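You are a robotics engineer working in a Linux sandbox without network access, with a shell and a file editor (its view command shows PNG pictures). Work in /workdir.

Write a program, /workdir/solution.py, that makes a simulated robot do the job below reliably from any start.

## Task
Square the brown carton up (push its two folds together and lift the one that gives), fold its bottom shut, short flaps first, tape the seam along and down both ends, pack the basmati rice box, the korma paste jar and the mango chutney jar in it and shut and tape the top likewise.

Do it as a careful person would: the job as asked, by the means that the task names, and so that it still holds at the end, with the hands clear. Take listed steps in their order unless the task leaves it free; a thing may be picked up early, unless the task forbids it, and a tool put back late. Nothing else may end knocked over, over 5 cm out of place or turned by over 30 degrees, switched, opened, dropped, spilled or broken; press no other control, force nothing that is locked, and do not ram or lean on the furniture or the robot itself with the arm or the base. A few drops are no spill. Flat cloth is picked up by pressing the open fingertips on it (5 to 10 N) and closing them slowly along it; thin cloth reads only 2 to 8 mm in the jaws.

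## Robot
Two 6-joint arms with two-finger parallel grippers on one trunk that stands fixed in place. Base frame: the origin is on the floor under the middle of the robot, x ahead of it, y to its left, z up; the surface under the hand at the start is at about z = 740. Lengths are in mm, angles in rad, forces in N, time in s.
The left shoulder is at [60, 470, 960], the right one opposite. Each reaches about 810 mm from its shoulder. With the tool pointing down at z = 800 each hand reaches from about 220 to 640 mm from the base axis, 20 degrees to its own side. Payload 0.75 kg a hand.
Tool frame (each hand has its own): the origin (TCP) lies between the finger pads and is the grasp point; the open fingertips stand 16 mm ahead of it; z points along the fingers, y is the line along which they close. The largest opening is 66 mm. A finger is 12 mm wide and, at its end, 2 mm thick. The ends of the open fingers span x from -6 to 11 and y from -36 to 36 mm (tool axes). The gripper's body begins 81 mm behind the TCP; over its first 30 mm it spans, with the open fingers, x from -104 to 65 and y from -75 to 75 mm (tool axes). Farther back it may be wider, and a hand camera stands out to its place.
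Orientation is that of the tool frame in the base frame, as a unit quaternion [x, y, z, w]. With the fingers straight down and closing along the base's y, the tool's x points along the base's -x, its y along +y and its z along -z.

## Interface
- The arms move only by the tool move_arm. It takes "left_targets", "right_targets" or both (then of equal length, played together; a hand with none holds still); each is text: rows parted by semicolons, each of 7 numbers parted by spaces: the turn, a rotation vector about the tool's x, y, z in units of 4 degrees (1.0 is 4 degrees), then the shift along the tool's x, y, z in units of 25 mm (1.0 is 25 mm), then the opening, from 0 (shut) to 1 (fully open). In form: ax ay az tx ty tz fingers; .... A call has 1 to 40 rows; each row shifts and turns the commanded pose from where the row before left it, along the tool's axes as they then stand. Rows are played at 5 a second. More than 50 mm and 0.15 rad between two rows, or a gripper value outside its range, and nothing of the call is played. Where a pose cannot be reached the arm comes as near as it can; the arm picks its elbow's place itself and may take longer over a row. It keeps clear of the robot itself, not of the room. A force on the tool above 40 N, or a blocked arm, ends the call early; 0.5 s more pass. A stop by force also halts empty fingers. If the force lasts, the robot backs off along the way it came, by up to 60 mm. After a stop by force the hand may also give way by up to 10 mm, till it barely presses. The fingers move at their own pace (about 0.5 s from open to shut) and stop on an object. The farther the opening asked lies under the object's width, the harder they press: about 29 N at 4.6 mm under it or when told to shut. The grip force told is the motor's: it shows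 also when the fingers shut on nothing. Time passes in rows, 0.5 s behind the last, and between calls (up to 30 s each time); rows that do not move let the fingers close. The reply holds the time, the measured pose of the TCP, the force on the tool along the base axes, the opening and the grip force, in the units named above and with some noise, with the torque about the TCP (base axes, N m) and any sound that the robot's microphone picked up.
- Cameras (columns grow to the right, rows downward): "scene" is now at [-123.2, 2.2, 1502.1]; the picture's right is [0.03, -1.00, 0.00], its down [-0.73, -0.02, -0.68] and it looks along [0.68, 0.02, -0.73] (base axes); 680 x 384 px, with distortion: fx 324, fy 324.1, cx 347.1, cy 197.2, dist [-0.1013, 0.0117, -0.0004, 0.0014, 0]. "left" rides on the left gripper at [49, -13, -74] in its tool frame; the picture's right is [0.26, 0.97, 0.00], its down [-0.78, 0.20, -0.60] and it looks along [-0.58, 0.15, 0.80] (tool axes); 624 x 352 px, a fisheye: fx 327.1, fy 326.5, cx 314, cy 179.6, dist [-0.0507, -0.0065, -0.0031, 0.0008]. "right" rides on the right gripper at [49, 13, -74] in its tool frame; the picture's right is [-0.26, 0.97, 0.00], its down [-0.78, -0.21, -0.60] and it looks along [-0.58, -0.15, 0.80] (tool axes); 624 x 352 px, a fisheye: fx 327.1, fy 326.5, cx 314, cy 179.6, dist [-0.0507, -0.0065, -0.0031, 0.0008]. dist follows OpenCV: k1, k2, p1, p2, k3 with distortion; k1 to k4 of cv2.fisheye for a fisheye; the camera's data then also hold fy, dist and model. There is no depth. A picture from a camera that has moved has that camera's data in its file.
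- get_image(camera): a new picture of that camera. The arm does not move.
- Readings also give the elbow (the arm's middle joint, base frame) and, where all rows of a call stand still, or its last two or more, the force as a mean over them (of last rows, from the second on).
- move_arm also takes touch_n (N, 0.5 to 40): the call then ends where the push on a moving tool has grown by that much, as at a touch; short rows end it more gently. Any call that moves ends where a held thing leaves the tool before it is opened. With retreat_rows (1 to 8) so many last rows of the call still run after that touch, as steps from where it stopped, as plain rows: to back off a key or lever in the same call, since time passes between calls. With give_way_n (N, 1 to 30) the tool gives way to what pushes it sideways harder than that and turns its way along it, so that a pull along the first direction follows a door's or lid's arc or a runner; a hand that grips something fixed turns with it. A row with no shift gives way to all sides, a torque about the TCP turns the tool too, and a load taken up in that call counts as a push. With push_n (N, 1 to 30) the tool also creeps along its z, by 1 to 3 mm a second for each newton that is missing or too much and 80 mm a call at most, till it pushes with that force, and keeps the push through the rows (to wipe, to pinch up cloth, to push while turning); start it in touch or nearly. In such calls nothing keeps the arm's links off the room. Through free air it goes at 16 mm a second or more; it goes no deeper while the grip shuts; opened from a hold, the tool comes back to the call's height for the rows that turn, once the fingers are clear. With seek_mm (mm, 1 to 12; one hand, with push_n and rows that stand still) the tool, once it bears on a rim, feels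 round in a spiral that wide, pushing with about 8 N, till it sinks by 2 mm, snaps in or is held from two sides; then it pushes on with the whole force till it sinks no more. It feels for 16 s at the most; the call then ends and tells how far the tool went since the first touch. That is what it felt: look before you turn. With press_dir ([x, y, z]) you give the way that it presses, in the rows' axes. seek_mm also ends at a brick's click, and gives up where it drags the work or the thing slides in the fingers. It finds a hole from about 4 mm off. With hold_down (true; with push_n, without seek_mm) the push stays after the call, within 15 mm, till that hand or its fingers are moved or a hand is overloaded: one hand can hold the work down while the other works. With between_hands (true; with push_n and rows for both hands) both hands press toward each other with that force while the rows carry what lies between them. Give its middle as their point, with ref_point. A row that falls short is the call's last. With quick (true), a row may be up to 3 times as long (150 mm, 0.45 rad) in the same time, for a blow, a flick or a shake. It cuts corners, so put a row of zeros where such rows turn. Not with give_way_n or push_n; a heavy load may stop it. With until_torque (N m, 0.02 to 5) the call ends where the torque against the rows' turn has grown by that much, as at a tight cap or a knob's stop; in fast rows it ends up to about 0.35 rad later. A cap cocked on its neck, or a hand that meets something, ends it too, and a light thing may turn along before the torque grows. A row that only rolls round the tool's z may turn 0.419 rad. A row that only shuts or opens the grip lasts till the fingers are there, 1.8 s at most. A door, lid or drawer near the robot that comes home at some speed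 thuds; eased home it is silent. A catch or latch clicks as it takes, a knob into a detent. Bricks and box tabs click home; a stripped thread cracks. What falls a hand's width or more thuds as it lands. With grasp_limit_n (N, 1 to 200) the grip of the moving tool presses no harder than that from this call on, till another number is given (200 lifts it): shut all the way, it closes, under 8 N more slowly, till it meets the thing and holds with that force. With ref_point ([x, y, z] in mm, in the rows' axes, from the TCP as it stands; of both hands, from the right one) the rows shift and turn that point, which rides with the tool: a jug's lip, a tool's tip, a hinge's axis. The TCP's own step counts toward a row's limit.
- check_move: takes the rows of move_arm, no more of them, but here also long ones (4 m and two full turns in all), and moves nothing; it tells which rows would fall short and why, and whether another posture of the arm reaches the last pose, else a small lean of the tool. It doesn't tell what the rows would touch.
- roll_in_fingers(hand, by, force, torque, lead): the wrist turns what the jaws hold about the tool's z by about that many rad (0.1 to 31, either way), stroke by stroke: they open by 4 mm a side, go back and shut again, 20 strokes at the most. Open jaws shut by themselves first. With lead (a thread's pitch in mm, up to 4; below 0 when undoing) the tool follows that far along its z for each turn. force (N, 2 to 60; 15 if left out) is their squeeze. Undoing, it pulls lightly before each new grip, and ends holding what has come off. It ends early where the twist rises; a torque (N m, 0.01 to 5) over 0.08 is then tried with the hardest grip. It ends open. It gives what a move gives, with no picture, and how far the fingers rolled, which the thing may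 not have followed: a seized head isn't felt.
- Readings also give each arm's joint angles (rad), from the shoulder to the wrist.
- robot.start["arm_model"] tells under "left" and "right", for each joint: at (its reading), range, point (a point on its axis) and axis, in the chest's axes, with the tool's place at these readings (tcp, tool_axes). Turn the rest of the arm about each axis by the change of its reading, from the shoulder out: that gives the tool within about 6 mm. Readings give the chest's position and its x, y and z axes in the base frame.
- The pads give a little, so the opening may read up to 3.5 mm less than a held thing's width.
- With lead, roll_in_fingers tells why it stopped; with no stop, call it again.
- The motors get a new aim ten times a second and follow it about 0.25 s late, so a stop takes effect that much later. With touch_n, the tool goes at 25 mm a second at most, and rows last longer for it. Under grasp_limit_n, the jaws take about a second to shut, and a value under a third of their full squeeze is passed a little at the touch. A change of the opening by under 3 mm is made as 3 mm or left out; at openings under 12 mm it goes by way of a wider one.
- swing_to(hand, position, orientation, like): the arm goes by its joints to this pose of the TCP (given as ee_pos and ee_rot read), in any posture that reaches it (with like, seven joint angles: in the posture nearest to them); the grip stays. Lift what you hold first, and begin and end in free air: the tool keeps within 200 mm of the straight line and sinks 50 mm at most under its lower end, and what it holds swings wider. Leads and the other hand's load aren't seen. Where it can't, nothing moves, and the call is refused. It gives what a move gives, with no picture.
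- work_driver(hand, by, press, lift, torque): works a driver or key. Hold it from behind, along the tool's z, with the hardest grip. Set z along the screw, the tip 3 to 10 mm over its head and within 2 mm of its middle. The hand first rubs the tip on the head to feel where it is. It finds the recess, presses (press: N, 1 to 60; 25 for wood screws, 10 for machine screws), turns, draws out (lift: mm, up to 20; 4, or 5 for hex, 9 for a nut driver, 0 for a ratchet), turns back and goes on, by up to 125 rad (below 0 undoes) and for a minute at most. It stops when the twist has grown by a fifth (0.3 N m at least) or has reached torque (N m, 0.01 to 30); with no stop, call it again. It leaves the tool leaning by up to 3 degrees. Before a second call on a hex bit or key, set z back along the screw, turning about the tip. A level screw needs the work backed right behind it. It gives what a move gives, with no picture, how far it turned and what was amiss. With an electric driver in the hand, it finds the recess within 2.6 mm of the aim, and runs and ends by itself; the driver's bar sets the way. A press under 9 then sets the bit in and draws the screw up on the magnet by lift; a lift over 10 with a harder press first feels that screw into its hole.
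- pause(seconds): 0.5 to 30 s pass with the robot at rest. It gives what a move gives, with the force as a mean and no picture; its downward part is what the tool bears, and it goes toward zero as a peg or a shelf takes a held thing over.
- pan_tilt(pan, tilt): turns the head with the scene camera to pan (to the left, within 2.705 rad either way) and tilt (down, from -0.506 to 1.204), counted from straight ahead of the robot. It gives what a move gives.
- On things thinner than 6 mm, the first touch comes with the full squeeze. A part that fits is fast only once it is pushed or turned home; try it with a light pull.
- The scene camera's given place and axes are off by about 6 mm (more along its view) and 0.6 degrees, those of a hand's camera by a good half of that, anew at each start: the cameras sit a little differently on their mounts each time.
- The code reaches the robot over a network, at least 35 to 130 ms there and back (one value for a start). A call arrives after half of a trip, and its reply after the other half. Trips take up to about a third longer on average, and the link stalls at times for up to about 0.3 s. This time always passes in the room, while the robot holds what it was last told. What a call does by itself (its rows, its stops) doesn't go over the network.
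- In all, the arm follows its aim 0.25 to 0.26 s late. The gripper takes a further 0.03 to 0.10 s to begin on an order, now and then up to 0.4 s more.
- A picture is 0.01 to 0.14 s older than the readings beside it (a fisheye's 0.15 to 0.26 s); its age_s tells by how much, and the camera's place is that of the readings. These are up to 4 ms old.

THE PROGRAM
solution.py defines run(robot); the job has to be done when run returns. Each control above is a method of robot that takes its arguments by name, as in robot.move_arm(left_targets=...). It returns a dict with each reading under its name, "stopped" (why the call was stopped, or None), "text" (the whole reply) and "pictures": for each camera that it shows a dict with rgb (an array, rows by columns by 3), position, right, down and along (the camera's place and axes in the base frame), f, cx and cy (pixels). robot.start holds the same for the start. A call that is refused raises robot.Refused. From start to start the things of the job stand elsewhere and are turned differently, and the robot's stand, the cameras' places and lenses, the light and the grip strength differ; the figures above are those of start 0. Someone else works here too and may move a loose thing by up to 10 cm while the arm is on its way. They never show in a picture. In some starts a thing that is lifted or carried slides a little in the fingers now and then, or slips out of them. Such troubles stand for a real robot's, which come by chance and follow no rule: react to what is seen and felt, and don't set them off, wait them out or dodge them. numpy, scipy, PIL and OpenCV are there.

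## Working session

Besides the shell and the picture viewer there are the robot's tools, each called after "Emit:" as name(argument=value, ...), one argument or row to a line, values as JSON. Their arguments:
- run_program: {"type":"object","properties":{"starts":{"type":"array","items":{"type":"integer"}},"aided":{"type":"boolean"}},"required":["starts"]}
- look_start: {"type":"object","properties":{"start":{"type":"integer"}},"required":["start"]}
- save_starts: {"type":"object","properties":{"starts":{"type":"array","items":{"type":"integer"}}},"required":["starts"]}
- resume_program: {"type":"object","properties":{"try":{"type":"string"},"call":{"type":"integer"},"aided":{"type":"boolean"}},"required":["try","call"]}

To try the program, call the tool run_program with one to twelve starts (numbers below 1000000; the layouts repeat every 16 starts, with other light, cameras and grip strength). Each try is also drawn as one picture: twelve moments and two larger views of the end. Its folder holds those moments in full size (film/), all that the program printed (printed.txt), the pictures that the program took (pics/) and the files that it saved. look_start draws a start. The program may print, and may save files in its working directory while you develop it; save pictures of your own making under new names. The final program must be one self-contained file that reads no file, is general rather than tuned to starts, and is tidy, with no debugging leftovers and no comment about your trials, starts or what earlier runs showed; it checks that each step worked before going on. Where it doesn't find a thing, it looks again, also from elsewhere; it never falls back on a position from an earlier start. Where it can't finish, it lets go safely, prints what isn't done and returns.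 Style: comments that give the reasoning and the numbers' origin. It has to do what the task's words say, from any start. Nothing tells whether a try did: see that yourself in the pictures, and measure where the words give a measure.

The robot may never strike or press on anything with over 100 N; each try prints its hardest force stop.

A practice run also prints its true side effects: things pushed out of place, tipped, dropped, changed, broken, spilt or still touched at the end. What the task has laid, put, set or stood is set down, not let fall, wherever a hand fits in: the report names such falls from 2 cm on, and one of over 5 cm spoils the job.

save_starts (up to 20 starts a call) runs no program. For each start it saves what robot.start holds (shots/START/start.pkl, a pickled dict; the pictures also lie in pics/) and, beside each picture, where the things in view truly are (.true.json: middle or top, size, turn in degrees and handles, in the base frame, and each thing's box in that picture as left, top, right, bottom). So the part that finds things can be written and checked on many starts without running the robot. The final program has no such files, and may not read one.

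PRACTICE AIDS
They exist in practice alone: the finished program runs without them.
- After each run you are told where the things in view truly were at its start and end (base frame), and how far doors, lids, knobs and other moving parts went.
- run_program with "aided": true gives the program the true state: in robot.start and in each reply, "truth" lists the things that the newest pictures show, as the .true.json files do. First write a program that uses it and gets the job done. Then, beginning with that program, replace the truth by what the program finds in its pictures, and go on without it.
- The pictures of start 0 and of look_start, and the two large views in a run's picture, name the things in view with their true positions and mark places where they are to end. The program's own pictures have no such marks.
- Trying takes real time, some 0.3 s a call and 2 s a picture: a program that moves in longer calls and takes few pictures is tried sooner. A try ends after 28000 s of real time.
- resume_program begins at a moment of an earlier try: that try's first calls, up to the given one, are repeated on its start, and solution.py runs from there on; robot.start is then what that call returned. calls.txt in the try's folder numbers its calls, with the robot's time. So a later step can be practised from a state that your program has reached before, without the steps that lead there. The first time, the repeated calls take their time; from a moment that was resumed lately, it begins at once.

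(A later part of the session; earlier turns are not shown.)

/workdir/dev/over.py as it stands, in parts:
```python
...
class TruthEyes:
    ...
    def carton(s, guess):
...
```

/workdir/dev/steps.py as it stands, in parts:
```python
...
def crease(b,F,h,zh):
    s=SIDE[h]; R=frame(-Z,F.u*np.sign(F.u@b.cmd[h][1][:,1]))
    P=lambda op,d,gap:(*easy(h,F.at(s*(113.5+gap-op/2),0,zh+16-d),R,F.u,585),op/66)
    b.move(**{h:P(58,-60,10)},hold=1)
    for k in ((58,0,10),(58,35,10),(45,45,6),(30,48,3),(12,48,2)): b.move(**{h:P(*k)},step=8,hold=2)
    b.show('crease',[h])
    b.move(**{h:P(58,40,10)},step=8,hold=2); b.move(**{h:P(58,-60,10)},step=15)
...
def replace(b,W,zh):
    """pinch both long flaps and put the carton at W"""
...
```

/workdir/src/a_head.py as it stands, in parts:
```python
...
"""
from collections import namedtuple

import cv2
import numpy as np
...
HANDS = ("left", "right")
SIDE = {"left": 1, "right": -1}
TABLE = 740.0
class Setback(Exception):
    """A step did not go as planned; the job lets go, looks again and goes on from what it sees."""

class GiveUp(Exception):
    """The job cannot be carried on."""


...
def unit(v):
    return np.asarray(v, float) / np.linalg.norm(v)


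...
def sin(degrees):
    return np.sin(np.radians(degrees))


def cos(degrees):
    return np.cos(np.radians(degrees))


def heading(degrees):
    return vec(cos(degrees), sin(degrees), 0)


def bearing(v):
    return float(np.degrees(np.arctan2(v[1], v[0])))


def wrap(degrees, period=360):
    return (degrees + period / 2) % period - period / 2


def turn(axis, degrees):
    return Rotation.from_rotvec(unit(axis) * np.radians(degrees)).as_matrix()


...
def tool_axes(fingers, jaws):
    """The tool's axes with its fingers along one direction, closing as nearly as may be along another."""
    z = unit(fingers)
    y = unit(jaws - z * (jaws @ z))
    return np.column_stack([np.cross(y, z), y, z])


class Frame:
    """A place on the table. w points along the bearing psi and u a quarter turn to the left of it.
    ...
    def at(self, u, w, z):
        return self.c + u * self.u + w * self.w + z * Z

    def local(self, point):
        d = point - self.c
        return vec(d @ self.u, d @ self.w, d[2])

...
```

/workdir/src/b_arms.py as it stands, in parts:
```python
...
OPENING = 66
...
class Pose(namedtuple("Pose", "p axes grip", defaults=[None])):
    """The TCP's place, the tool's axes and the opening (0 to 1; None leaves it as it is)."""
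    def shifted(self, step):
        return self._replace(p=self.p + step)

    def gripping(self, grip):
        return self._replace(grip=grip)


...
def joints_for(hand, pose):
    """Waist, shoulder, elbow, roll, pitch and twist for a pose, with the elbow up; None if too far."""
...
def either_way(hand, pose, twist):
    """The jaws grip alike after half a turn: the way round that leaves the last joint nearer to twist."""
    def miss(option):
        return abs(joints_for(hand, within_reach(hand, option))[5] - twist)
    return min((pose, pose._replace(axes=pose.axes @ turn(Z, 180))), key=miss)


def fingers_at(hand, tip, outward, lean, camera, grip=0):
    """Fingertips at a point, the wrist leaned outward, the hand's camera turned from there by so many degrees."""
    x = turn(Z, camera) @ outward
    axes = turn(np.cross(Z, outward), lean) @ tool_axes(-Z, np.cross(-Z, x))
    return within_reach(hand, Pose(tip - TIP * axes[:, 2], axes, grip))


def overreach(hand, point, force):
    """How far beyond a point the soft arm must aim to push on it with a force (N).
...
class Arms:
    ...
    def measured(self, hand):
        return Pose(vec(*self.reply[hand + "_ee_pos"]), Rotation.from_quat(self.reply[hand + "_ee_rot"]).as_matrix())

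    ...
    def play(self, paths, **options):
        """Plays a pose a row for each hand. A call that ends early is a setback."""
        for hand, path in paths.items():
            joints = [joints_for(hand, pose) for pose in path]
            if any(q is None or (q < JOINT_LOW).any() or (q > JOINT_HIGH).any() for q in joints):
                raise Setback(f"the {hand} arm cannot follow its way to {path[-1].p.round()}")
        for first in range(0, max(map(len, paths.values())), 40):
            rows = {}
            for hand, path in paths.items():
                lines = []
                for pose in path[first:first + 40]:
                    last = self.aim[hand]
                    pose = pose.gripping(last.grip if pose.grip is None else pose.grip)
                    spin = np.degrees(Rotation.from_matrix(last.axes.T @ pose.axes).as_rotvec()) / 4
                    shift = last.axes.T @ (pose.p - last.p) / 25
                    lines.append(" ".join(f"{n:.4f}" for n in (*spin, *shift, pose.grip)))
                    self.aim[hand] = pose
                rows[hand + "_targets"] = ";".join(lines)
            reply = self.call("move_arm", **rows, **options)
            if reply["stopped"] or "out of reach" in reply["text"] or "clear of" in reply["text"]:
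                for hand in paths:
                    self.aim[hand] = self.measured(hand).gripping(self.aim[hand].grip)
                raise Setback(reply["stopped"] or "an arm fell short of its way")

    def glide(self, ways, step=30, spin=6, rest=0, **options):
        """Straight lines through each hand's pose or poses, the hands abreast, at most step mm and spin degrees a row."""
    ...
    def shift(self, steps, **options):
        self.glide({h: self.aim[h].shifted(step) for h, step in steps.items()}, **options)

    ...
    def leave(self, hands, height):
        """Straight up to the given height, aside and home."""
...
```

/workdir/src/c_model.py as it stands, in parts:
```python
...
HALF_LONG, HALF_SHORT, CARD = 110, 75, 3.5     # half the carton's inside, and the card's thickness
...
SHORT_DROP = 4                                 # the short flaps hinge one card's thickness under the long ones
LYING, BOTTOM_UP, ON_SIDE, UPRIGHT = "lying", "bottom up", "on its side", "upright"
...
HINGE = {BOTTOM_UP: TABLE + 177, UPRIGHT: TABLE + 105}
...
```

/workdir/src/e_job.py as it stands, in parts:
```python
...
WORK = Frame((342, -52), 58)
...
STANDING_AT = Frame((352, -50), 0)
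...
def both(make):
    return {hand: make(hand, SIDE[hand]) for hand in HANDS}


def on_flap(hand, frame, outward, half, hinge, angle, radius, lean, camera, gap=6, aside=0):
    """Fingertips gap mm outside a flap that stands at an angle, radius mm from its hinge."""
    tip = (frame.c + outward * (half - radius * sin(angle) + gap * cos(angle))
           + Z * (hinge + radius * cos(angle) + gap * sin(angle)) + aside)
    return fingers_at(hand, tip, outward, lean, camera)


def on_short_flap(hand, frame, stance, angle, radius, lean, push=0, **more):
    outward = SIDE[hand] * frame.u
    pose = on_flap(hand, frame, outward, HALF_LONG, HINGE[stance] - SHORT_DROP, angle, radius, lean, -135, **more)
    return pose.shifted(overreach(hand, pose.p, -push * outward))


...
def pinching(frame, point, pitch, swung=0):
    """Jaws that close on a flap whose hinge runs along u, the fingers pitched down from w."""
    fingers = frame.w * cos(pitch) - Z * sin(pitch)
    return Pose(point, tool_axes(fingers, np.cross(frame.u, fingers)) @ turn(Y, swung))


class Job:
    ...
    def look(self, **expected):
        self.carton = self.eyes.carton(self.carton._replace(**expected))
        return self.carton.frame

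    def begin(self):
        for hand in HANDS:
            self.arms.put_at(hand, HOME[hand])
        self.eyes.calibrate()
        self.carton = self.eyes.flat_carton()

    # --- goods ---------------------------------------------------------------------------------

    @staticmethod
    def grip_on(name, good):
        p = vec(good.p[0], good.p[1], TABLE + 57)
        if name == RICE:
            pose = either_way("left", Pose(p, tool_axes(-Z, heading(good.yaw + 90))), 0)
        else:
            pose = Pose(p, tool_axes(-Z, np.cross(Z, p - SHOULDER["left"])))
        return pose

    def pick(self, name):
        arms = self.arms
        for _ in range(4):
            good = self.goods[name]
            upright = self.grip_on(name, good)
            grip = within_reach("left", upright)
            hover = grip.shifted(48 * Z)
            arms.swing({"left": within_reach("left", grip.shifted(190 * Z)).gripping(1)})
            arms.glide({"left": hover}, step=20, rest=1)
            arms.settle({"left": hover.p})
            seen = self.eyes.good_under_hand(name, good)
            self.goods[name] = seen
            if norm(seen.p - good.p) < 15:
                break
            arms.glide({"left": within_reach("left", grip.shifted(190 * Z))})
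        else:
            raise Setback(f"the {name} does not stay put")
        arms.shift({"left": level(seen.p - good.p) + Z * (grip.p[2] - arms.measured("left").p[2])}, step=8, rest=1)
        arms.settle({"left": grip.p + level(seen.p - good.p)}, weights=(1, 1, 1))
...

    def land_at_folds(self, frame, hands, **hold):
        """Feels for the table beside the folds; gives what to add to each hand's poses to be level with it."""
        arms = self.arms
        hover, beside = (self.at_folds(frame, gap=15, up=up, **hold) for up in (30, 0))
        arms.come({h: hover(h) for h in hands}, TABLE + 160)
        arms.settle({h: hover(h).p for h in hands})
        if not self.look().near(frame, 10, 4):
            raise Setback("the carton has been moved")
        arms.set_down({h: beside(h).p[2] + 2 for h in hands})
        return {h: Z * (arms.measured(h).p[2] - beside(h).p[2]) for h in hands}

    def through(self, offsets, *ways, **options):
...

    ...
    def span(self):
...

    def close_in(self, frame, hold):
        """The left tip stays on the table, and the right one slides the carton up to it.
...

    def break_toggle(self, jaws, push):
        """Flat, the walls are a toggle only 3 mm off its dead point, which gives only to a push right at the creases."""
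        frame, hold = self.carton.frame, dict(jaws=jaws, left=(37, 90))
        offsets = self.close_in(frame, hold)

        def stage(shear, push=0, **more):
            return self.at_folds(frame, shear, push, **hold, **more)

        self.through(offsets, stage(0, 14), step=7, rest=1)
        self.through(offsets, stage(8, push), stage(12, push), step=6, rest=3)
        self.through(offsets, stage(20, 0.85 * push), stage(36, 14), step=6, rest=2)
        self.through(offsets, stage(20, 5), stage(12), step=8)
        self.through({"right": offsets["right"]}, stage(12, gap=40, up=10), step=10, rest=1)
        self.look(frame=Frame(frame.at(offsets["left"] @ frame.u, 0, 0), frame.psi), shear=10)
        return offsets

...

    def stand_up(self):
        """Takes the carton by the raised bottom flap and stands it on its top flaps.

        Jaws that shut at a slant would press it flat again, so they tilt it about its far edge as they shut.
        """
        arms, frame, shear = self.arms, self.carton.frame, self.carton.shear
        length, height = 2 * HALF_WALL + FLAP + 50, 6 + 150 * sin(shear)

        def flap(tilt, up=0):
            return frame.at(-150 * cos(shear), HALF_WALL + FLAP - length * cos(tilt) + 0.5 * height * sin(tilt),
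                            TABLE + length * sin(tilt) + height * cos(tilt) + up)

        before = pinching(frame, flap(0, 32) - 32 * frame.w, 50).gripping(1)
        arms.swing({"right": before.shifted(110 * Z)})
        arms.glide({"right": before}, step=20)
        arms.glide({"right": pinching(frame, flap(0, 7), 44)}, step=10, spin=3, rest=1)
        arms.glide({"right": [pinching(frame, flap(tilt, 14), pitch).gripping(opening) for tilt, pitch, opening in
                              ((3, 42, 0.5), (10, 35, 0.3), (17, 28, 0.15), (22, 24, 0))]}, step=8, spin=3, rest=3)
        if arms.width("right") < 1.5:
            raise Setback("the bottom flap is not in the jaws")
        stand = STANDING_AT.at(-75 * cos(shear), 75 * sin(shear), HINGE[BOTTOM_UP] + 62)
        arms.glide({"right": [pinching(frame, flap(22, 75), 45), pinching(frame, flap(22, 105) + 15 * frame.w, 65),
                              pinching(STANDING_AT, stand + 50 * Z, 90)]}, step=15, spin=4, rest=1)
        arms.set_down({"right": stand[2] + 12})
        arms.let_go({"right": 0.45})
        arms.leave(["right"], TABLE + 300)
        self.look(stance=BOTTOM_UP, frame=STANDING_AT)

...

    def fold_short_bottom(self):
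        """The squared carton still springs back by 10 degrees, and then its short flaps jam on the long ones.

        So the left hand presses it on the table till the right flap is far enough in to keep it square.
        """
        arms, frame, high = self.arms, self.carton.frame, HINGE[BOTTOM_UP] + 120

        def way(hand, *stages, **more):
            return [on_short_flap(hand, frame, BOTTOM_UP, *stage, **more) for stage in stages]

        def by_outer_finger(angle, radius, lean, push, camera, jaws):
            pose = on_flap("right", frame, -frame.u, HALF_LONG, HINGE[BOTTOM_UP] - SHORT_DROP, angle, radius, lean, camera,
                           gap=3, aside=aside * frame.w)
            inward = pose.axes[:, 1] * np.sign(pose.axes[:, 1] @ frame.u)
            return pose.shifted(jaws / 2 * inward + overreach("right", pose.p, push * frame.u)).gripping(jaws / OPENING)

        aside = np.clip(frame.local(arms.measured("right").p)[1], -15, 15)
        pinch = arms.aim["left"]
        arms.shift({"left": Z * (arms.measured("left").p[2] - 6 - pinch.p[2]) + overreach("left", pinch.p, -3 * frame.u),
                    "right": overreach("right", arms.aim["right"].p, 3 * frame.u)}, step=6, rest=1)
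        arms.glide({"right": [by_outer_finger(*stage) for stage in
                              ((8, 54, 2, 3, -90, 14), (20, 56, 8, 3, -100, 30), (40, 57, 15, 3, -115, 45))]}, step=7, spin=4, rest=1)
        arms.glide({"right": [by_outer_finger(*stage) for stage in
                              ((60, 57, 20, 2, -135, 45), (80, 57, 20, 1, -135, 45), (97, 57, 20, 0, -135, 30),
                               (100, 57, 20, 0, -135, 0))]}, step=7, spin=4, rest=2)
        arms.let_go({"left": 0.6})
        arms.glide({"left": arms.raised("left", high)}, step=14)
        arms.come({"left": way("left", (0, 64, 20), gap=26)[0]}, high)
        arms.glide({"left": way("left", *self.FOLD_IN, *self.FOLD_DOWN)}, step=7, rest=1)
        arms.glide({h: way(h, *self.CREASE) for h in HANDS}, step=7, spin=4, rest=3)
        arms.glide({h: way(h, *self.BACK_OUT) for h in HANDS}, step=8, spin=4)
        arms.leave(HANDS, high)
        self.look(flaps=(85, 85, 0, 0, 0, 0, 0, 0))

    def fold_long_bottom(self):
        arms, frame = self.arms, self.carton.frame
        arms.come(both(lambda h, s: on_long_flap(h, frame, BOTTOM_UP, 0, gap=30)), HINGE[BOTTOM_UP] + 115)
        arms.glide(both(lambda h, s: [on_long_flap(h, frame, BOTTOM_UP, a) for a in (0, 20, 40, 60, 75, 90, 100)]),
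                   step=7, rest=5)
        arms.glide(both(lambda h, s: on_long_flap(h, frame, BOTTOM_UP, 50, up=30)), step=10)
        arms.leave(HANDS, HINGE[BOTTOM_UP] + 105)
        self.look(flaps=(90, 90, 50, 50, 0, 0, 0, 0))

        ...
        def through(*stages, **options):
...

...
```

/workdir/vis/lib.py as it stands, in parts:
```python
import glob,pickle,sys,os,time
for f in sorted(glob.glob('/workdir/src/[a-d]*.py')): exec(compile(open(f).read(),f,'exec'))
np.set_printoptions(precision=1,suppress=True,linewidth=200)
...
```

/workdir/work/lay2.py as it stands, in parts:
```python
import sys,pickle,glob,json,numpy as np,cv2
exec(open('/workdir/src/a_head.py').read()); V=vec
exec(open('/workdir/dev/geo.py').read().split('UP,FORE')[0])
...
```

```bash
cd /workdir && mkdir -p bak && cp -r src bak/src108 && cat > work/ed.py <<'E'
"""helpers to replace methods in the sources"""
import re
def swap(path, first, nxt, new):
    s = open(path).read()
    a = s.index(first); b = s.index(nxt, a + 1) if nxt else len(s)
    open(path, 'w').write(s[:a] + new + s[b:])
def sub(path, old, new, n=1):
    s = open(path).read(); assert s.count(old) >= 1 and (n == 0 or s.count(old) == n), (s.count(old), old)
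    open(path, 'w').write(s.replace(old, new))
A, B, C, D, J = ('/workdir/src/' + f for f in ('a_head.py', 'b_arms.py', 'c_model.py', 'd_camera.py', 'e_job.py'))
E_ = '/workdir/src/d_eyes.py'; O = '/workdir/dev/over.py'
E
cat > /tmp/e1.py <<'E'
exec(open('/workdir/work/ed.py').read())
sub(A, '''class GiveUp(''', '''class Slip(Setback):
    """Something that the jaws held has left them."""


class GiveUp(''')
sub(B, '''                raise Setback(reply["stopped"] or "an arm fell short of its way")''', '''                why = reply["stopped"] or "an arm fell short of its way"
                raise Slip(why) if "left the tool" in why else Setback(why)''')
swap(J, '    @staticmethod\n    def at_folds', '    def land_at_folds', '''    @staticmethod
    def at_folds(frame, shear=0, push=0, gap=0, up=0, jaws=13):
        """Fingertips at the lying carton's folds, pushing them together with so many N.

        Each hand stands on the table with one corner of its fingertips, and is leaned so that the
        opposite corner is as high as the crease: 3.5 mm at the left fold, 8.7 mm at the right one.
        The right jaws are turned by 45 degrees, for a tip's edge would wedge itself into the crease.
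        The left hand leans farther as the left wall rises toward it.
        """
        corner = (jaws / 2 + 8) * cos(45) * (frame.u * cos(25) + Z * sin(25))
        fold = {"left": frame.at(112 + gap, 0, TABLE + 1 + up),
                "right": frame.at(-110 - 152 * cos(shear) - gap, 0, TABLE + 152 * sin(shear) + up)
                + 2 * corner[2] * Z - corner}
        line = unit(fold["left"] - fold["right"])
        hold = {"left": (frame.u, np.interp(shear, (55, 85), (37, 47)), 90), "right": (-frame.u, 25, -45, jaws / OPENING)}
        share = {"left": -0.65, "right": 1}
        return lambda hand: fingers_at(
            hand, fold[hand] + overreach(hand, fold[hand], share[hand] * push * line), *hold[hand])

''')
swap(J, '    def break_toggle', '    def stand_up', '''    def break_toggle(self, frame, hold, push):
        """Flat, the walls are a toggle only 3 mm off its dead point, which gives only to a push right at the creases.

        Gives the hands' offsets with the carton held open by 36 degrees, or None if it stays flat.
        """
        offsets = self.close_in(frame, hold)

        def stage(shear, push=0, **more):
            return self.at_folds(frame, shear, push, **hold, **more)

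        self.through(offsets, stage(0, 14), step=7, rest=1)
        flat = self.span()
        self.through(offsets, stage(8, push), stage(12, push), step=6, rest=3)
        self.through(offsets, stage(20, 0.85 * push), stage(36, 14), step=6, rest=2)
        # Opened by 30 degrees, the folds are 12 mm nearer to each other.
        if 8 < flat - self.span() < 45:
            return offsets
        self.through(offsets, stage(15, 8), stage(0, 5), stage(0, gap=10, up=15), step=7)
        self.arms.leave(HANDS, TABLE + 160)

    def open_up(self):
        for jaws, push in ((13, 19), (17.5, 23), (8.5, 23), (13, 26)):
            frame, hold = self.carton.frame, dict(jaws=jaws)
            offsets = self.break_toggle(frame, hold, push)
            if offsets:
                break
            self.look()
        else:
            raise Setback("the flat carton does not open")

        def stage(shear, push=0, **more):
            return self.at_folds(frame, shear, push, **hold, **more)

        self.through(offsets, stage(48, 9), stage(62, 7), stage(76, 6), stage(90, 5), step=8, spin=3, rest=2)
        self.through(offsets, stage(75, 3), stage(58, 1), stage(42), step=12, spin=4)
        self.through(offsets, stage(40, gap=45, up=15), step=12, rest=1)
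        self.look(frame=Frame(frame.at(offsets["left"] @ frame.u, 0, 0), frame.psi), shear=35)
        self.arms.leave(HANDS, TABLE + 200)
        self.look()

''')
sub(J, '''        arms.glide({"right": [pinching(frame, flap(tilt, 14), pitch).gripping(opening) for tilt, pitch, opening in
                              ((3, 42, 0.5), (10, 35, 0.3), (17, 28, 0.15), (22, 24, 0))]}, step=8, spin=3, rest=3)
''', '''        for tilt, pitch, opening in ((3, 42, 0.5), (10, 35, 0.3), (17, 28, 0.15), (22, 24, 0)):
            for _ in range(4):
                # The robot takes a flap that lies across the jaws for held, and for lost when it turns with them.
                with suppress(Slip):
                    arms.glide({"right": pinching(frame, flap(tilt, 14), pitch).gripping(opening)},
                               step=8, spin=3, rest=0 if opening else 3)
                    break
''')
sub(A, 'from collections import namedtuple\n', 'from collections import namedtuple\nfrom contextlib import suppress\n')
swap(J, '    def fold_short_bottom', '    def fold_long_bottom', '''    def fold_short_bottom(self):
        """Let go, the squared carton springs back by 20 degrees, and then its short flaps jam on the long ones.

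        So each flap is pushed in by the outer one of the fingers that pinch it, which never leaves it.
        """
        arms, frame, high = self.arms, self.carton.frame, HINGE[BOTTOM_UP] + 120
        aside = both(lambda h, s: frame.local(arms.aim[h].p)[1])

        def by_outer_finger(hand, *stages):
            outward, poses = SIDE[hand] * frame.u, []
            for angle, radius, lean, push, camera, jaws in stages:
                pose = on_flap(hand, frame, outward, HALF_LONG, HINGE[BOTTOM_UP] - SHORT_DROP, angle, radius, lean, camera,
                               gap=3, aside=np.interp(angle, (40, 97), (aside[hand], 0)) * frame.w)
                inward = -pose.axes[:, 1] * np.sign(pose.axes[:, 1] @ outward)
                poses.append(pose.shifted(jaws / 2 * inward + overreach(hand, pose.p, -push * outward)).gripping(jaws / OPENING))
            return poses

        def way(hand, *stages):
            return [on_short_flap(hand, frame, BOTTOM_UP, *stage) for stage in stages]

        arms.shift({"left": Z * (arms.measured("left").p[2] - 6 - arms.aim["left"].p[2])
                    + overreach("left", arms.aim["left"].p, -3 * frame.u),
                    "right": overreach("right", arms.aim["right"].p, 3 * frame.u)}, step=6, rest=1)
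        for hand in ("right", "left"):
            arms.glide({hand: by_outer_finger(hand, (8, 54, 2, 3, -90, 14), (20, 56, 8, 3, -100, 30),
                                              (40, 57, 15, 3, -115, 45), (55, 57, 20, 3, -135, 45))}, step=7, spin=4, rest=1)
        arms.glide({h: by_outer_finger(h, (77, 57, 20, 1, -135, 45), (95, 57, 20, 0, -135, 30), (100, 57, 20, 0, -135, 0))
                    for h in HANDS}, step=7, spin=4, rest=2)
        arms.glide({h: way(h, *self.CREASE) for h in HANDS}, step=7, spin=4, rest=3)
        arms.glide({h: way(h, *self.BACK_OUT) for h in HANDS}, step=8, spin=4)
        arms.leave(HANDS, high)
        self.look(flaps=(85, 85, 0, 0, 0, 0, 0, 0))

''')
E
python3 /tmp/e1.py && ./bld last=7 && python3 work/dry2.py 2 9 13 | grep -v 'star\|span\|does not open\|\]0\|\]90\|\]135'; cat > /tmp/t.py <<'E'
exec(open('/workdir/solution.py').read())
for h,s in SIDE.items():
    f=WORK; jaws=heading(f.psi+90)
    p=either_way(h,Pose(f.at(s*110,0,980),tool_axes(-Z,jaws)),60)
    p0=either_way(h,Pose(STANDING_AT.at(s*110,0,980),tool_axes(-Z,heading(40))),60)
    x=turn(Z,WORK.psi+90-40)@p0.axes[:,0]
    print(h, wrap(bearing(x)-bearing(s*f.u)), joints_for(h,p0))
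E
python3 /tmp/t.py
```

```text
left 90.0 [-54.5  30.4  61.3   0.   88.3  -4.5]
right -90.0 [46.7 14.1 86.8  0.  79.1 96.7]
```

```bash
cd /workdir && cat > /tmp/t.py <<'E'
exec(open('/workdir/solution.py').read())
f=WORK
for cam in (90,110,135,-135):
  for st in ((8,54,2),(55,57,20),(100,57,20),(190,46,0)):
    p=on_flap('left',f,f.u,110,913,*st,cam); print(cam,st,joints_for('left',p), p.p)
for st in ((8,54,2),(55,57,20),(100,57,20),(190,46,0)):
    p=on_flap('right',f,-f.u,110,913,*st,-135); print(st,joints_for('right',p), p.p)
E
python3 /tmp/t.py
```

```text
90 (8, 54, 2) [ -68.3   28.6   63.7    1.2   86.1 -126.3] [249.6   5.8 983.3]
90 (55, 57, 20) [ -70.    25.    75.3   13.5   64.4 -132.2] [280.8 -13.7 965.6]
90 (100, 57, 20) [ -69.    29.1   76.5   13.9   58.9 -132.6] [292.6 -21.1 924. ]
90 (190, 46, 0) [ -68.    33.2   75.3    0.    71.4 -126. ] [247.    7.4 882.7]
110 (8, 54, 2) [ -68.3   28.6   63.7    1.2   86.1 -146.3] [249.6   5.8 983.3]
110 (55, 57, 20) [ -70.    25.    75.3   13.5   64.4 -152.2] [280.8 -13.7 965.6]
110 (100, 57, 20) [ -69.    29.1   76.5   13.9   58.9 -152.6] [292.6 -21.1 924. ]
110 (190, 46, 0) [ -68.    33.2   75.3    0.    71.4 -146. ] [247.    7.4 882.7]
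135 (8, 54, 2) [ -68.3   28.6   63.7    1.2   86.1 -171.3] [249.6   5.8 983.3]
135 (55, 57, 20) [ -70.    25.    75.3   13.5   64.4 -177.2] [280.8 -13.7 965.6]
135 (100, 57, 20) [ -69.    29.1   76.5   13.9   58.9 -177.6] [292.6 -21.1 924. ]
135 (190, 46, 0) [ -68.    33.2   75.3    0.    71.4 -171. ] [247.    7.4 882.7]
-135 (8, 54, 2) [-68.3  28.6  63.7   1.2  86.1  98.7] [249.6   5.8 983.3]
-135 (55, 57, 20) [-70.   25.   75.3  13.5  64.4  92.8] [280.8 -13.7 965.6]
-135 (100, 57, 20) [-69.   29.1  76.5  13.9  58.9  92.4] [292.6 -21.1 924. ]
-135 (190, 46, 0) [-68.   33.2  75.3   0.   71.4  99. ] [247.    7.4 882.7]
(8, 54, 2) [43.2 35.1 52.6  1.9 92.8 30.2] [ 434.4 -109.8  983.3]
(55, 57, 20) [40.6 37.  55.  19.1 94.  27.9] [403.2 -90.3 965.6]
(100, 57, 20) [42.  37.1 62.8 19.2 86.1 26.7] [391.4 -82.9 924. ]
(190, 46, 0) [43.6 37.7 67.5  0.  74.8 30.6] [ 437.  -111.4  882.7]
```

```bash
cd /workdir && cat > /tmp/e1.py <<'E'
exec(open('/workdir/work/ed.py').read())
sub(J, '''def on_short_flap(hand, frame, stance, angle, radius, lean, push=0, **more):
    outward = SIDE[hand] * frame.u
    pose = on_flap(hand, frame, outward, HALF_LONG, HINGE[stance] - SHORT_DROP, angle, radius, lean, -135, **more)''',
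'''def on_short_flap(hand, frame, stance, angle, radius, lean, push=0, camera=-135, **more):
    """Only turned by 45 degrees does the gripper fit between the long flaps."""
    outward = SIDE[hand] * frame.u
    pose = on_flap(hand, frame, outward, HALF_LONG, HINGE[stance] - SHORT_DROP, angle, radius, lean, camera, **more)''')
swap(J, '        def by_outer_finger', '        arms.shift({"left": Z * (arms.measured("left").p[2] - 6', '''        def by_outer_finger(hand, *stages):
            poses = []
            for angle, radius, lean, push, turned, jaws in stages:
                pose = on_short_flap(hand, frame, BOTTOM_UP, angle, radius, lean, push, 90 * SIDE[hand] - turned, gap=3,
                                     aside=np.interp(angle, (40, 97), (aside[hand], 0)) * frame.w)
                outer = pose.axes[:, 1] * np.sign(pose.axes[:, 1] @ frame.u) * SIDE[hand]
                poses.append(pose.shifted(-jaws / 2 * outer).gripping(jaws / OPENING))
            return poses

        def way(hand, *stages):
            return [on_short_flap(hand, frame, BOTTOM_UP, *stage, camera=90 * SIDE[hand] - 45) for stage in stages]

''')
sub(J, '''(8, 54, 2, 3, -90, 14), (20, 56, 8, 3, -100, 30),
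                                              (40, 57, 15, 3, -115, 45), (55, 57, 20, 3, -135, 45))''', '''(8, 54, 2, 3, 0, 14), (20, 56, 8, 3, 10, 30),
                                              (40, 57, 15, 3, 25, 45), (55, 57, 20, 3, 45, 45))''')
sub(J, '(77, 57, 20, 1, -135, 45), (95, 57, 20, 0, -135, 30), (100, 57, 20, 0, -135, 0)', '(77, 57, 20, 1, 45, 45), (95, 57, 20, 0, 45, 30), (100, 57, 20, 0, 45, 0)')
E
python3 /tmp/e1.py && ./bld last=7 && python3 work/dry2.py 2 9 13 | grep -v 'star\|span\|does not open\|\]0\|\]90\|\]135'
```

```text
(no output)
```

Emit:
run_program(
  starts=[10,11,12,13,15],
  aided=true,
)

```text
start 10: the program ran to its end; ended at 169 s after 105 calls; force stops 1, the hardest at 48 N; side effects: kit carton left bottom is still touched; kit carton right bottom is still touched; picture: runs/109_start10/film.png
truly, at the start (base frame, mm): brown carton middle [445.0, -55.0, 742.0], turned -90.0 degrees; basmati rice box middle [572.0, 280.0, 773.0], turned 40.0 degrees; brown carton inside top [400.0, -55.0, 818.0], turned -90.0 degrees; korma paste jar middle [610.0, 165.0, 773.0], turned 123.0 degrees; mango chutney jar middle [447.0, 241.0, 773.0], turned -113.0 degrees; brown carton left bottom flap middle [360.0, -20.0, 748.0], turned to 0.0 degrees (shut 90.0, open 0.0); brown carton front bottom flap middle [356.0, -55.0, 742.0], turned to 0.0 degrees (shut 90.0, open 0.0); lid middle [447.0, 241.0, 802.0], turned -113.0 degrees; brown carton left wall middle [445.0, -20.0, 748.0], turned to 2.0 degrees (shut 90.0, open 0.0); brown carton back bottom flap middle [356.0, -205.0, 751.0], turned to 0.0 degrees (shut 90.0, open 0.0); brown carton back wall middle [445.0, -205.0, 751.0], turned to 178.0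 degrees (shut 90.0, open 0.0); brown carton left top flap middle [530.0, -20.0, 748.0], turned to 0.0 degrees (shut 90.0, open 0.0); brown carton front top flap middle [534.0, -55.0, 742.0], turned to 0.0 degrees (shut 90.0, open 0.0); gold star middle [445.0, 395.0, 777.0], turned -90.0 degrees; brown carton back top flap middle [534.0, -205.0, 751.0], turned to 0.0 degrees (shut 90.0, open 0.0); wooden bead middle [380.0, 456.0, 752.0], turned 90.0 degrees
truly, at the end (base frame, mm): brown carton middle [336.0, -147.0, 866.0], turned -30.0 degrees; basmati rice box middle [572.0, 280.0, 773.0], turned 40.0 degrees; brown carton inside top [374.0, -80.0, 911.0], turned -30.0 degrees; korma paste jar middle [365.0, 230.0, 773.0], turned 124.0 degrees; mango chutney jar middle [455.0, 261.0, 773.0], turned -131.0 degrees; brown carton left bottom flap middle [280.0, -27.0, 951.0], turned to -2.1 degrees (shut 90.0, open 0.0); brown carton right bottom flap middle [445.0, -118.0, 923.0], turned to 74.9 degrees (shut 90.0, open 0.0); brown carton back bottom flap middle [425.0, -14.0, 955.0], turned to -9.2 degrees (shut 90.0, open 0.0); brown carton front bottom flap middle [335.0, -147.0, 955.0], turned to -0.8 degrees (shut 90.0, open 0.0); brown carton left wall middle [282.0, -28.0, 866.0], turned to 85.5 degrees (shut 90.0, open 0.0); brown carton back wall middle [422.0, -20.0, 866.0], turned to 94.5 degrees (shut 90.0, open 0.0); brown carton right wall middle [476.0, -139.0, 866.0], turned to 85.5 degrees (shut 90.0, open 0.0); brown carton left top flap middle [281.0, -27.0, 782.0], turned to -0.6 degrees (shut 90.0, open 0.0); brown carton back top flap middle [422.0, -19.0, 778.0], turned to -1.0 degrees (shut 90.0, open 0.0); brown carton right top flap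 middle [476.0, -139.0, 782.0], turned to -1.3 degrees (shut 90.0, open 0.0); brown carton front top flap middle [337.0, -145.0, 778.0], turned to 3.8 degrees (shut 90.0, open 0.0)
truly, parts that move: brown carton left bottom flap turns from 90 (shut) to 0 (open) degrees: 0 at the start, -2.1 to 13.5 on the way, -2.1 at the end; brown carton front bottom flap turns from 90 (shut) to 0 (open) degrees: 0 at the start, -0.8 to 0 on the way, -0.8 at the end; brown carton left wall turns from 90 (shut) to 0 (open) degrees: 2 at the start, 2 to 135 on the way, 85.5 at the end; brown carton back bottom flap turns from 90 (shut) to 0 (open) degrees: 0 at the start, -9.2 to 2.7 on the way, -9.2 at the end; brown carton back wall turns from 90 (shut) to 0 (open) degrees: 178 at the start, 45 to 178 on the way, 94.5 at the end; brown carton left top flap turns from 90 (shut) to 0 (open) degrees: 0 at the start, -0.6 to 0 on the way, -0.6 at the end; brown carton front top flap turns from 90 (shut) to 0 (open) degrees: 0 at the start, -1.8 to 7.7 on the way, 3.8 at the end; brown carton back top flap turns from 90 (shut) to 0 (open) degrees: 0 at the start, -2.4 to 2.5 on the way, -1 at the end

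start 11: the program ran to its end; ended at 272 s after 155 calls; force stops 0; side effects: none; picture: runs/109_start11/film.png
truly, at the start (base frame, mm): brown carton middle [362.0, -162.0, 742.0], turned -69.0 degrees; basmati rice box middle [507.0, 96.0, 773.0], turned 36.0 degrees; brown carton inside top [320.0, -178.0, 818.0], turned -69.0 degrees; korma paste jar middle [386.0, 29.0, 773.0], turned -58.0 degrees; mango chutney jar middle [531.0, 242.0, 773.0], turned -148.0 degrees; brown carton left wall middle [349.0, -129.0, 748.0], turned to 2.0 degrees (shut 90.0, open 0.0); brown carton left top flap middle [429.0, -99.0, 748.0], turned to 0.0 degrees (shut 90.0, open 0.0); brown carton front top flap middle [445.0, -130.0, 742.0], turned to 0.0 degrees (shut 90.0, open 0.0); brown carton left bottom flap middle [270.0, -159.0, 748.0], turned to 0.0 degrees (shut 90.0, open 0.0); brown carton front bottom flap middle [279.0, -193.0, 742.0], turned to 0.0 degrees (shut 90.0, open 0.0); brown carton back wall middle [415.0, -302.0, 751.0], turned to 178.0 degrees (shut 90.0, open 0.0); lid middle [386.0, 29.0, 802.0], turned -58.0 degrees; brown carton back top flap middle [498.0, -270.0, 751.0], turned to 0.0 degrees (shut 90.0, open 0.0); brown carton back bottom flap middle [332.0, -333.0, 751.0], turned to 0.0 degrees (shut 90.0, open 0.0); carton leaflet middle [717.0, -220.0, 873.0], turned -94.0 degrees; lid middle [531.0, 242.0, 802.0], turned -148.0 degrees
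truly, at the end (base frame, mm): brown carton middle [299.0, -128.0, 866.0], turned -24.0 degrees; basmati rice box middle [376.0, 264.0, 773.0], turned -35.0 degrees; brown carton inside top [331.0, -58.0, 911.0], turned -24.0 degrees; korma paste jar middle [300.0, 207.0, 773.0], turned -55.0 degrees; mango chutney jar middle [531.0, 242.0, 773.0], turned -148.0 degrees; wooden bead middle [380.0, 480.0, 752.0], turned 90.0 degrees; wooden bead middle [380.0, 418.0, 752.0], turned 90.0 degrees; wooden bead middle [380.0, 356.0, 752.0], turned 90.0 degrees; wooden bead middle [442.0, 449.0, 752.0], turned 90.0 degrees; wooden bead middle [442.0, 387.0, 752.0], turned 90.0 degrees; lid middle [300.0, 207.0, 802.0], turned -55.0 degrees; gold star middle [445.0, 295.0, 777.0], turned -90.0 degrees; red tape gun middle [486.0, -541.0, 769.0], turned -6.0 degrees; red candle middle [532.0, 458.0, 773.0], turned 90.0 degrees; white candle middle [532.0, 413.0, 773.0], turned 90.0 degrees; brown carton front bottom flap middle [311.0, -102.0, 943.0], turned to 47.1 degrees (shut 90.0, open 0.0)
truly, parts that move: brown carton left wall turns from 90 (shut) to 0 (open) degrees: 2 at the start, 2 to 135 on the way, 90.7 at the end; brown carton left top flap turns from 90 (shut) to 0 (open) degrees: 0 at the start, -1.1 to 0 on the way, -1 at the end; brown carton front top flap turns from 90 (shut) to 0 (open) degrees: 0 at the start, -2.1 to 5.2 on the way, 1.3 at the end; brown carton left bottom flap turns from 90 (shut) to 0 (open) degrees: 0 at the start, -1.2 to 155.2 on the way, 87.3 at the end; brown carton front bottom flap turns from 90 (shut) to 0 (open) degrees: 0 at the start, -5.2 to 90 on the way, 47.1 at the end; brown carton back wall turns from 90 (shut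) to 0 (open) degrees: 178 at the start, 45 to 178 on the way, 89.3 at the end; brown carton back top flap turns from 90 (shut) to 0 (open) degrees: 0 at the start, -2 to 4.9 on the way, -0.6 at the end; brown carton back bottom flap turns from 90 (shut) to 0 (open) degrees: 0 at the start, -2.7 to 89.4 on the way, 46.2 at the end

start 12: the program ran to its end; ended at 196 s after 114 calls; force stops 1, the hardest at 40 N; side effects: kit carton left is still touched; kit carton left bottom is still touched; kit carton front bottom is still touched; kit carton back bottom is still touched; kit carton right bottom is still touched; picture: runs/109_start12/film.png
truly, at the start (base frame, mm): brown carton middle [445.0, -205.0, 742.0], turned -90.0 degrees; basmati rice box middle [308.0, 101.0, 773.0], turned 82.0 degrees; brown carton inside top [400.0, -205.0, 818.0], turned -90.0 degrees; korma paste jar middle [505.0, 160.0, 773.0], turned 32.0 degrees; mango chutney jar middle [455.0, 0.0, 773.0], turned -84.0 degrees; brown carton back wall middle [445.0, -355.0, 751.0], turned to 178.0 degrees (shut 90.0, open 0.0); brown carton back bottom flap middle [356.0, -355.0, 751.0], turned to 0.0 degrees (shut 90.0, open 0.0); brown carton left wall middle [445.0, -170.0, 748.0], turned to 2.0 degrees (shut 90.0, open 0.0); brown carton front bottom flap middle [356.0, -205.0, 742.0], turned to 0.0 degrees (shut 90.0, open 0.0); brown carton left bottom flap middle [360.0, -170.0, 748.0], turned to 0.0 degrees (shut 90.0, open 0.0); brown carton back top flap middle [534.0, -355.0, 751.0], turned to 0.0 degrees (shut 90.0, open 0.0); brown carton front top flap middle [534.0, -205.0, 742.0], turned to 0.0 degrees (shut 90.0, open 0.0); brown carton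 left top flap middle [530.0, -170.0, 748.0], turned to 0.0 degrees (shut 90.0, open 0.0); lid middle [455.0, 0.0, 802.0], turned -84.0 degrees; lid middle [505.0, 160.0, 802.0], turned 32.0 degrees; carton leaflet middle [732.0, -280.0, 873.0], turned -90.0 degrees
truly, at the end (base frame, mm): brown carton middle [298.0, -124.0, 881.0], turned -54.0 degrees; basmati rice box middle [300.0, 244.0, 773.0], turned 90.0 degrees; brown carton inside top [359.0, -72.0, 920.0], turned -54.0 degrees; korma paste jar middle [505.0, 160.0, 773.0], turned 32.0 degrees; mango chutney jar middle [369.0, 222.0, 773.0], turned -77.0 degrees; brown carton left bottom flap middle [307.0, -6.0, 948.0], turned to 3.4 degrees (shut 90.0, open 0.0); brown carton back wall middle [448.0, -91.0, 881.0], turned to 114.0 degrees (shut 90.0, open 0.0); brown carton left wall middle [309.0, -18.0, 864.0], turned to 66.0 degrees (shut 90.0, open 0.0); brown carton back bottom flap middle [448.0, -74.0, 968.0], turned to -6.3 degrees (shut 90.0, open 0.0); brown carton front bottom flap middle [294.0, -110.0, 969.0], turned to -2.1 degrees (shut 90.0, open 0.0); brown carton back top flap middle [449.0, -108.0, 794.0], turned to 3.3 degrees (shut 90.0, open 0.0); brown carton right wall middle [437.0, -197.0, 899.0], turned to 66.0 degrees (shut 90.0, open 0.0); brown carton right bottom flap middle [431.0, -171.0, 978.0], turned to 19.8 degrees (shut 90.0, open 0.0); brown carton left top flap middle [312.0, -33.0, 780.0], turned to 1.3 degrees (shut 90.0, open 0.0); brown carton right top flap middle [440.0, -212.0, 815.0], turned to -0.5 degrees (shut 90.0, open 0.0); brown carton front top flap middle [301.0, -139.0, 794.0], turned to -1.2 degrees (shut 90.0, open 0.0)
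truly, parts that move: brown carton back wall turns from 90 (shut) to 0 (open) degrees: 178 at the start, 45 to 178 on the way, 114 at the end; brown carton back bottom flap turns from 90 (shut) to 0 (open) degrees: 0 at the start, -9.8 to 0 on the way, -6.3 at the end; brown carton left wall turns from 90 (shut) to 0 (open) degrees: 2 at the start, 2 to 135 on the way, 66 at the end; brown carton front bottom flap turns from 90 (shut) to 0 (open) degrees: 0 at the start, -2.2 to 0.1 on the way, -2.1 at the end; brown carton left bottom flap turns from 90 (shut) to 0 (open) degrees: 0 at the start, -6.4 to 3.4 on the way, 3.4 at the end; brown carton back top flap turns from 90 (shut) to 0 (open) degrees: 0 at the start, -2.5 to 3.6 on the way, 3.3 at the end; brown carton front top flap turns from 90 (shut) to 0 (open) degrees: 0 at the start, -3.2 to 4.9 on the way, -1.2 at the end; brown carton left top flap turns from 90 (shut) to 0 (open) degrees: 0 at the start, -0.8 to 1.3 on the way, 1.3 at the end

start 13: the program ran to its end; ended at 208 s after 119 calls; force stops 0; side effects: none; picture: runs/109_start13/film.png
truly, at the start (base frame, mm): brown carton middle [445.0, -55.0, 742.0], turned -90.0 degrees; basmati rice box middle [524.0, 259.0, 773.0], turned -13.0 degrees; brown carton inside top [400.0, -55.0, 818.0], turned -90.0 degrees; korma paste jar middle [334.0, 209.0, 773.0], turned 10.0 degrees; mango chutney jar middle [411.0, 149.0, 773.0], turned 101.0 degrees; lid middle [334.0, 209.0, 802.0], turned 10.0 degrees; lid middle [411.0, 149.0, 802.0], turned 101.0 degrees; brown carton front bottom flap middle [356.0, -55.0, 742.0], turned to 0.0 degrees (shut 90.0, open 0.0); brown carton left bottom flap middle [360.0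, -20.0, 748.0], turned to 0.0 degrees (shut 90.0, open 0.0); brown carton back bottom flap middle [356.0, -205.0, 751.0], turned to 0.0 degrees (shut 90.0, open 0.0); brown carton left wall middle [445.0, -20.0, 748.0], turned to 2.0 degrees (shut 90.0, open 0.0); brown carton back wall middle [445.0, -205.0, 751.0], turned to 178.0 degrees (shut 90.0, open 0.0); gold star middle [445.0, 395.0, 777.0], turned -90.0 degrees; brown carton front top flap middle [534.0, -55.0, 742.0], turned to 0.0 degrees (shut 90.0, open 0.0); brown carton left top flap middle [530.0, -20.0, 748.0], turned to 0.0 degrees (shut 90.0, open 0.0); brown carton back top flap middle [534.0, -205.0, 751.0], turned to 0.0 degrees (shut 90.0, open 0.0)
truly, at the end (base frame, mm): brown carton middle [292.0, -112.0, 866.0], turned -33.0 degrees; basmati rice box middle [524.0, 259.0, 773.0], turned -13.0 degrees; korma paste jar middle [334.0, 209.0, 773.0], turned 10.0 degrees; mango chutney jar middle [410.0, 276.0, 773.0], turned 110.0 degrees; wooden bead middle [380.0, 456.0, 752.0], turned 90.0 degrees; wooden bead middle [380.0, 518.0, 752.0], turned 90.0 degrees; gold star middle [445.0, 395.0, 777.0], turned -90.0 degrees; wooden bead middle [380.0, 580.0, 752.0], turned 90.0 degrees; lid middle [410.0, 276.0, 802.0], turned 110.0 degrees; wooden bead middle [442.0, 487.0, 752.0], turned 90.0 degrees; red tape gun middle [454.0, -471.0, 769.0], turned 10.0 degrees; wooden bead middle [442.0, 549.0, 752.0], turned 90.0 degrees; lid middle [334.0, 209.0, 802.0], turned 10.0 degrees; white candle middle [532.0, 468.0, 773.0], turned 90.0 degrees; white candle middle [532.0, 513.0, 773.0], turned 90.0 degrees; red candle middle [532.0, 423.0, 773.0], turned 90.0 degrees
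truly, parts that move: brown carton front bottom flap turns from 90 (shut) to 0 (open) degrees: 0 at the start, -4 to 90.3 on the way, 48.2 at the end; brown carton left bottom flap turns from 90 (shut) to 0 (open) degrees: 0 at the start, -0.7 to 154.1 on the way, 87.1 at the end; brown carton back bottom flap turns from 90 (shut) to 0 (open) degrees: 0 at the start, -2.8 to 90.3 on the way, 47.9 at the end; brown carton left wall turns from 90 (shut) to 0 (open) degrees: 2 at the start, 2 to 135 on the way, 89.6 at the end; brown carton back wall turns from 90 (shut) to 0 (open) degrees: 178 at the start, 45 to 178 on the way, 90.4 at the end; brown carton front top flap turns from 90 (shut) to 0 (open) degrees: 0 at the start, -1.5 to 2.3 on the way, 1.5 at the end; brown carton left top flap turns from 90 (shut) to 0 (open) degrees: 0 at the start, -0.5 to 0 on the way, -0.5 at the end; brown carton back top flap turns from 90 (shut) to 0 (open) degrees: 0 at the start, -2.4 to 6.1 on the way, -0 at the end

start 15: the program ran to its end; ended at 237 s after 139 calls; force stops 0; side effects: none; picture: runs/109_start15/film.png
truly, at the start (base frame, mm): brown carton middle [437.0, -145.0, 742.0], turned -89.0 degrees; basmati rice box middle [556.0, 176.0, 773.0], turned -138.0 degrees; brown carton inside top [392.0, -146.0, 818.0], turned -89.0 degrees; korma paste jar middle [387.0, 24.0, 773.0], turned 79.0 degrees; mango chutney jar middle [299.0, 35.0, 773.0], turned 11.0 degrees; lid middle [299.0, 35.0, 802.0], turned 11.0 degrees; lid middle [387.0, 24.0, 802.0], turned 79.0 degrees; brown carton back wall middle [439.0, -295.0, 751.0], turned to 178.0 degrees (shut 90.0, open 0.0); brown carton back bottom flap middle [350.0,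 -296.0, 751.0], turned to 0.0 degrees (shut 90.0, open 0.0); brown carton front bottom flap middle [348.0, -146.0, 742.0], turned to 0.0 degrees (shut 90.0, open 0.0); gold star middle [445.0, 245.0, 777.0], turned -90.0 degrees; brown carton left wall middle [436.0, -110.0, 748.0], turned to 2.0 degrees (shut 90.0, open 0.0); brown carton left bottom flap middle [352.0, -111.0, 748.0], turned to 0.0 degrees (shut 90.0, open 0.0); brown carton back top flap middle [528.0, -294.0, 751.0], turned to 0.0 degrees (shut 90.0, open 0.0); brown carton front top flap middle [526.0, -144.0, 742.0], turned to 0.0 degrees (shut 90.0, open 0.0); wooden bead middle [380.0, 306.0, 752.0], turned 90.0 degrees
truly, at the end (base frame, mm): brown carton middle [307.0, -119.0, 866.0], turned -24.0 degrees; basmati rice box middle [532.0, 178.0, 773.0], turned 179.0 degrees; brown carton inside top [338.0, -49.0, 911.0], turned -24.0 degrees; korma paste jar middle [309.0, 297.0, 773.0], turned 94.0 degrees; mango chutney jar middle [297.0, 212.0, 773.0], turned 22.0 degrees; brown carton front bottom flap middle [306.0, -120.0, 955.0], turned to -1.3 degrees (shut 90.0, open 0.0); brown carton back bottom flap middle [371.0, 21.0, 955.0], turned to -1.5 degrees (shut 90.0, open 0.0); brown carton back wall middle [370.0, 21.0, 866.0], turned to 90.6 degrees (shut 90.0, open 0.0); brown carton left bottom flap middle [271.0, -20.0, 915.0], turned to 87.7 degrees (shut 90.0, open 0.0); brown carton right bottom flap middle [406.0, -79.0, 916.0], turned to 86.1 degrees (shut 90.0, open 0.0); brown carton left wall middle [236.0, -4.0, 866.0], turned to 89.4 degrees (shut 90.0, open 0.0); brown carton right wall middle [441.0, -95.0, 866.0], turned to 89.4 degrees (shut 90.0, open 0.0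); brown carton front top flap middle [307.0, -119.0, 778.0], turned to 1.3 degrees (shut 90.0, open 0.0); brown carton back top flap middle [370.0, 20.0, 778.0], turned to 1.0 degrees (shut 90.0, open 0.0); brown carton right top flap middle [440.0, -95.0, 782.0], turned to 0.2 degrees (shut 90.0, open 0.0); brown carton left top flap middle [235.0, -4.0, 782.0], turned to -1.2 degrees (shut 90.0, open 0.0)
truly, parts that move: brown carton back wall turns from 90 (shut) to 0 (open) degrees: 178 at the start, 45 to 178 on the way, 90.6 at the end; brown carton back bottom flap turns from 90 (shut) to 0 (open) degrees: 0 at the start, -4 to 2 on the way, -1.5 at the end; brown carton front bottom flap turns from 90 (shut) to 0 (open) degrees: 0 at the start, -2.5 to 0.1 on the way, -1.3 at the end; brown carton left wall turns from 90 (shut) to 0 (open) degrees: 2 at the start, 2 to 135 on the way, 89.4 at the end; brown carton left bottom flap turns from 90 (shut) to 0 (open) degrees: 0 at the start, -3.7 to 155.1 on the way, 87.7 at the end; brown carton back top flap turns from 90 (shut) to 0 (open) degrees: 0 at the start, -2.6 to 10 on the way, 1 at the end; brown carton front top flap turns from 90 (shut) to 0 (open) degrees: 0 at the start, -1.3 to 2.6 on the way, 1.3 at the end; brown carton left top flap turns from 90 (shut) to 0 (open) degrees: 0 at the start, -1.2 to 0 on the way, -1.2 at the end
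```

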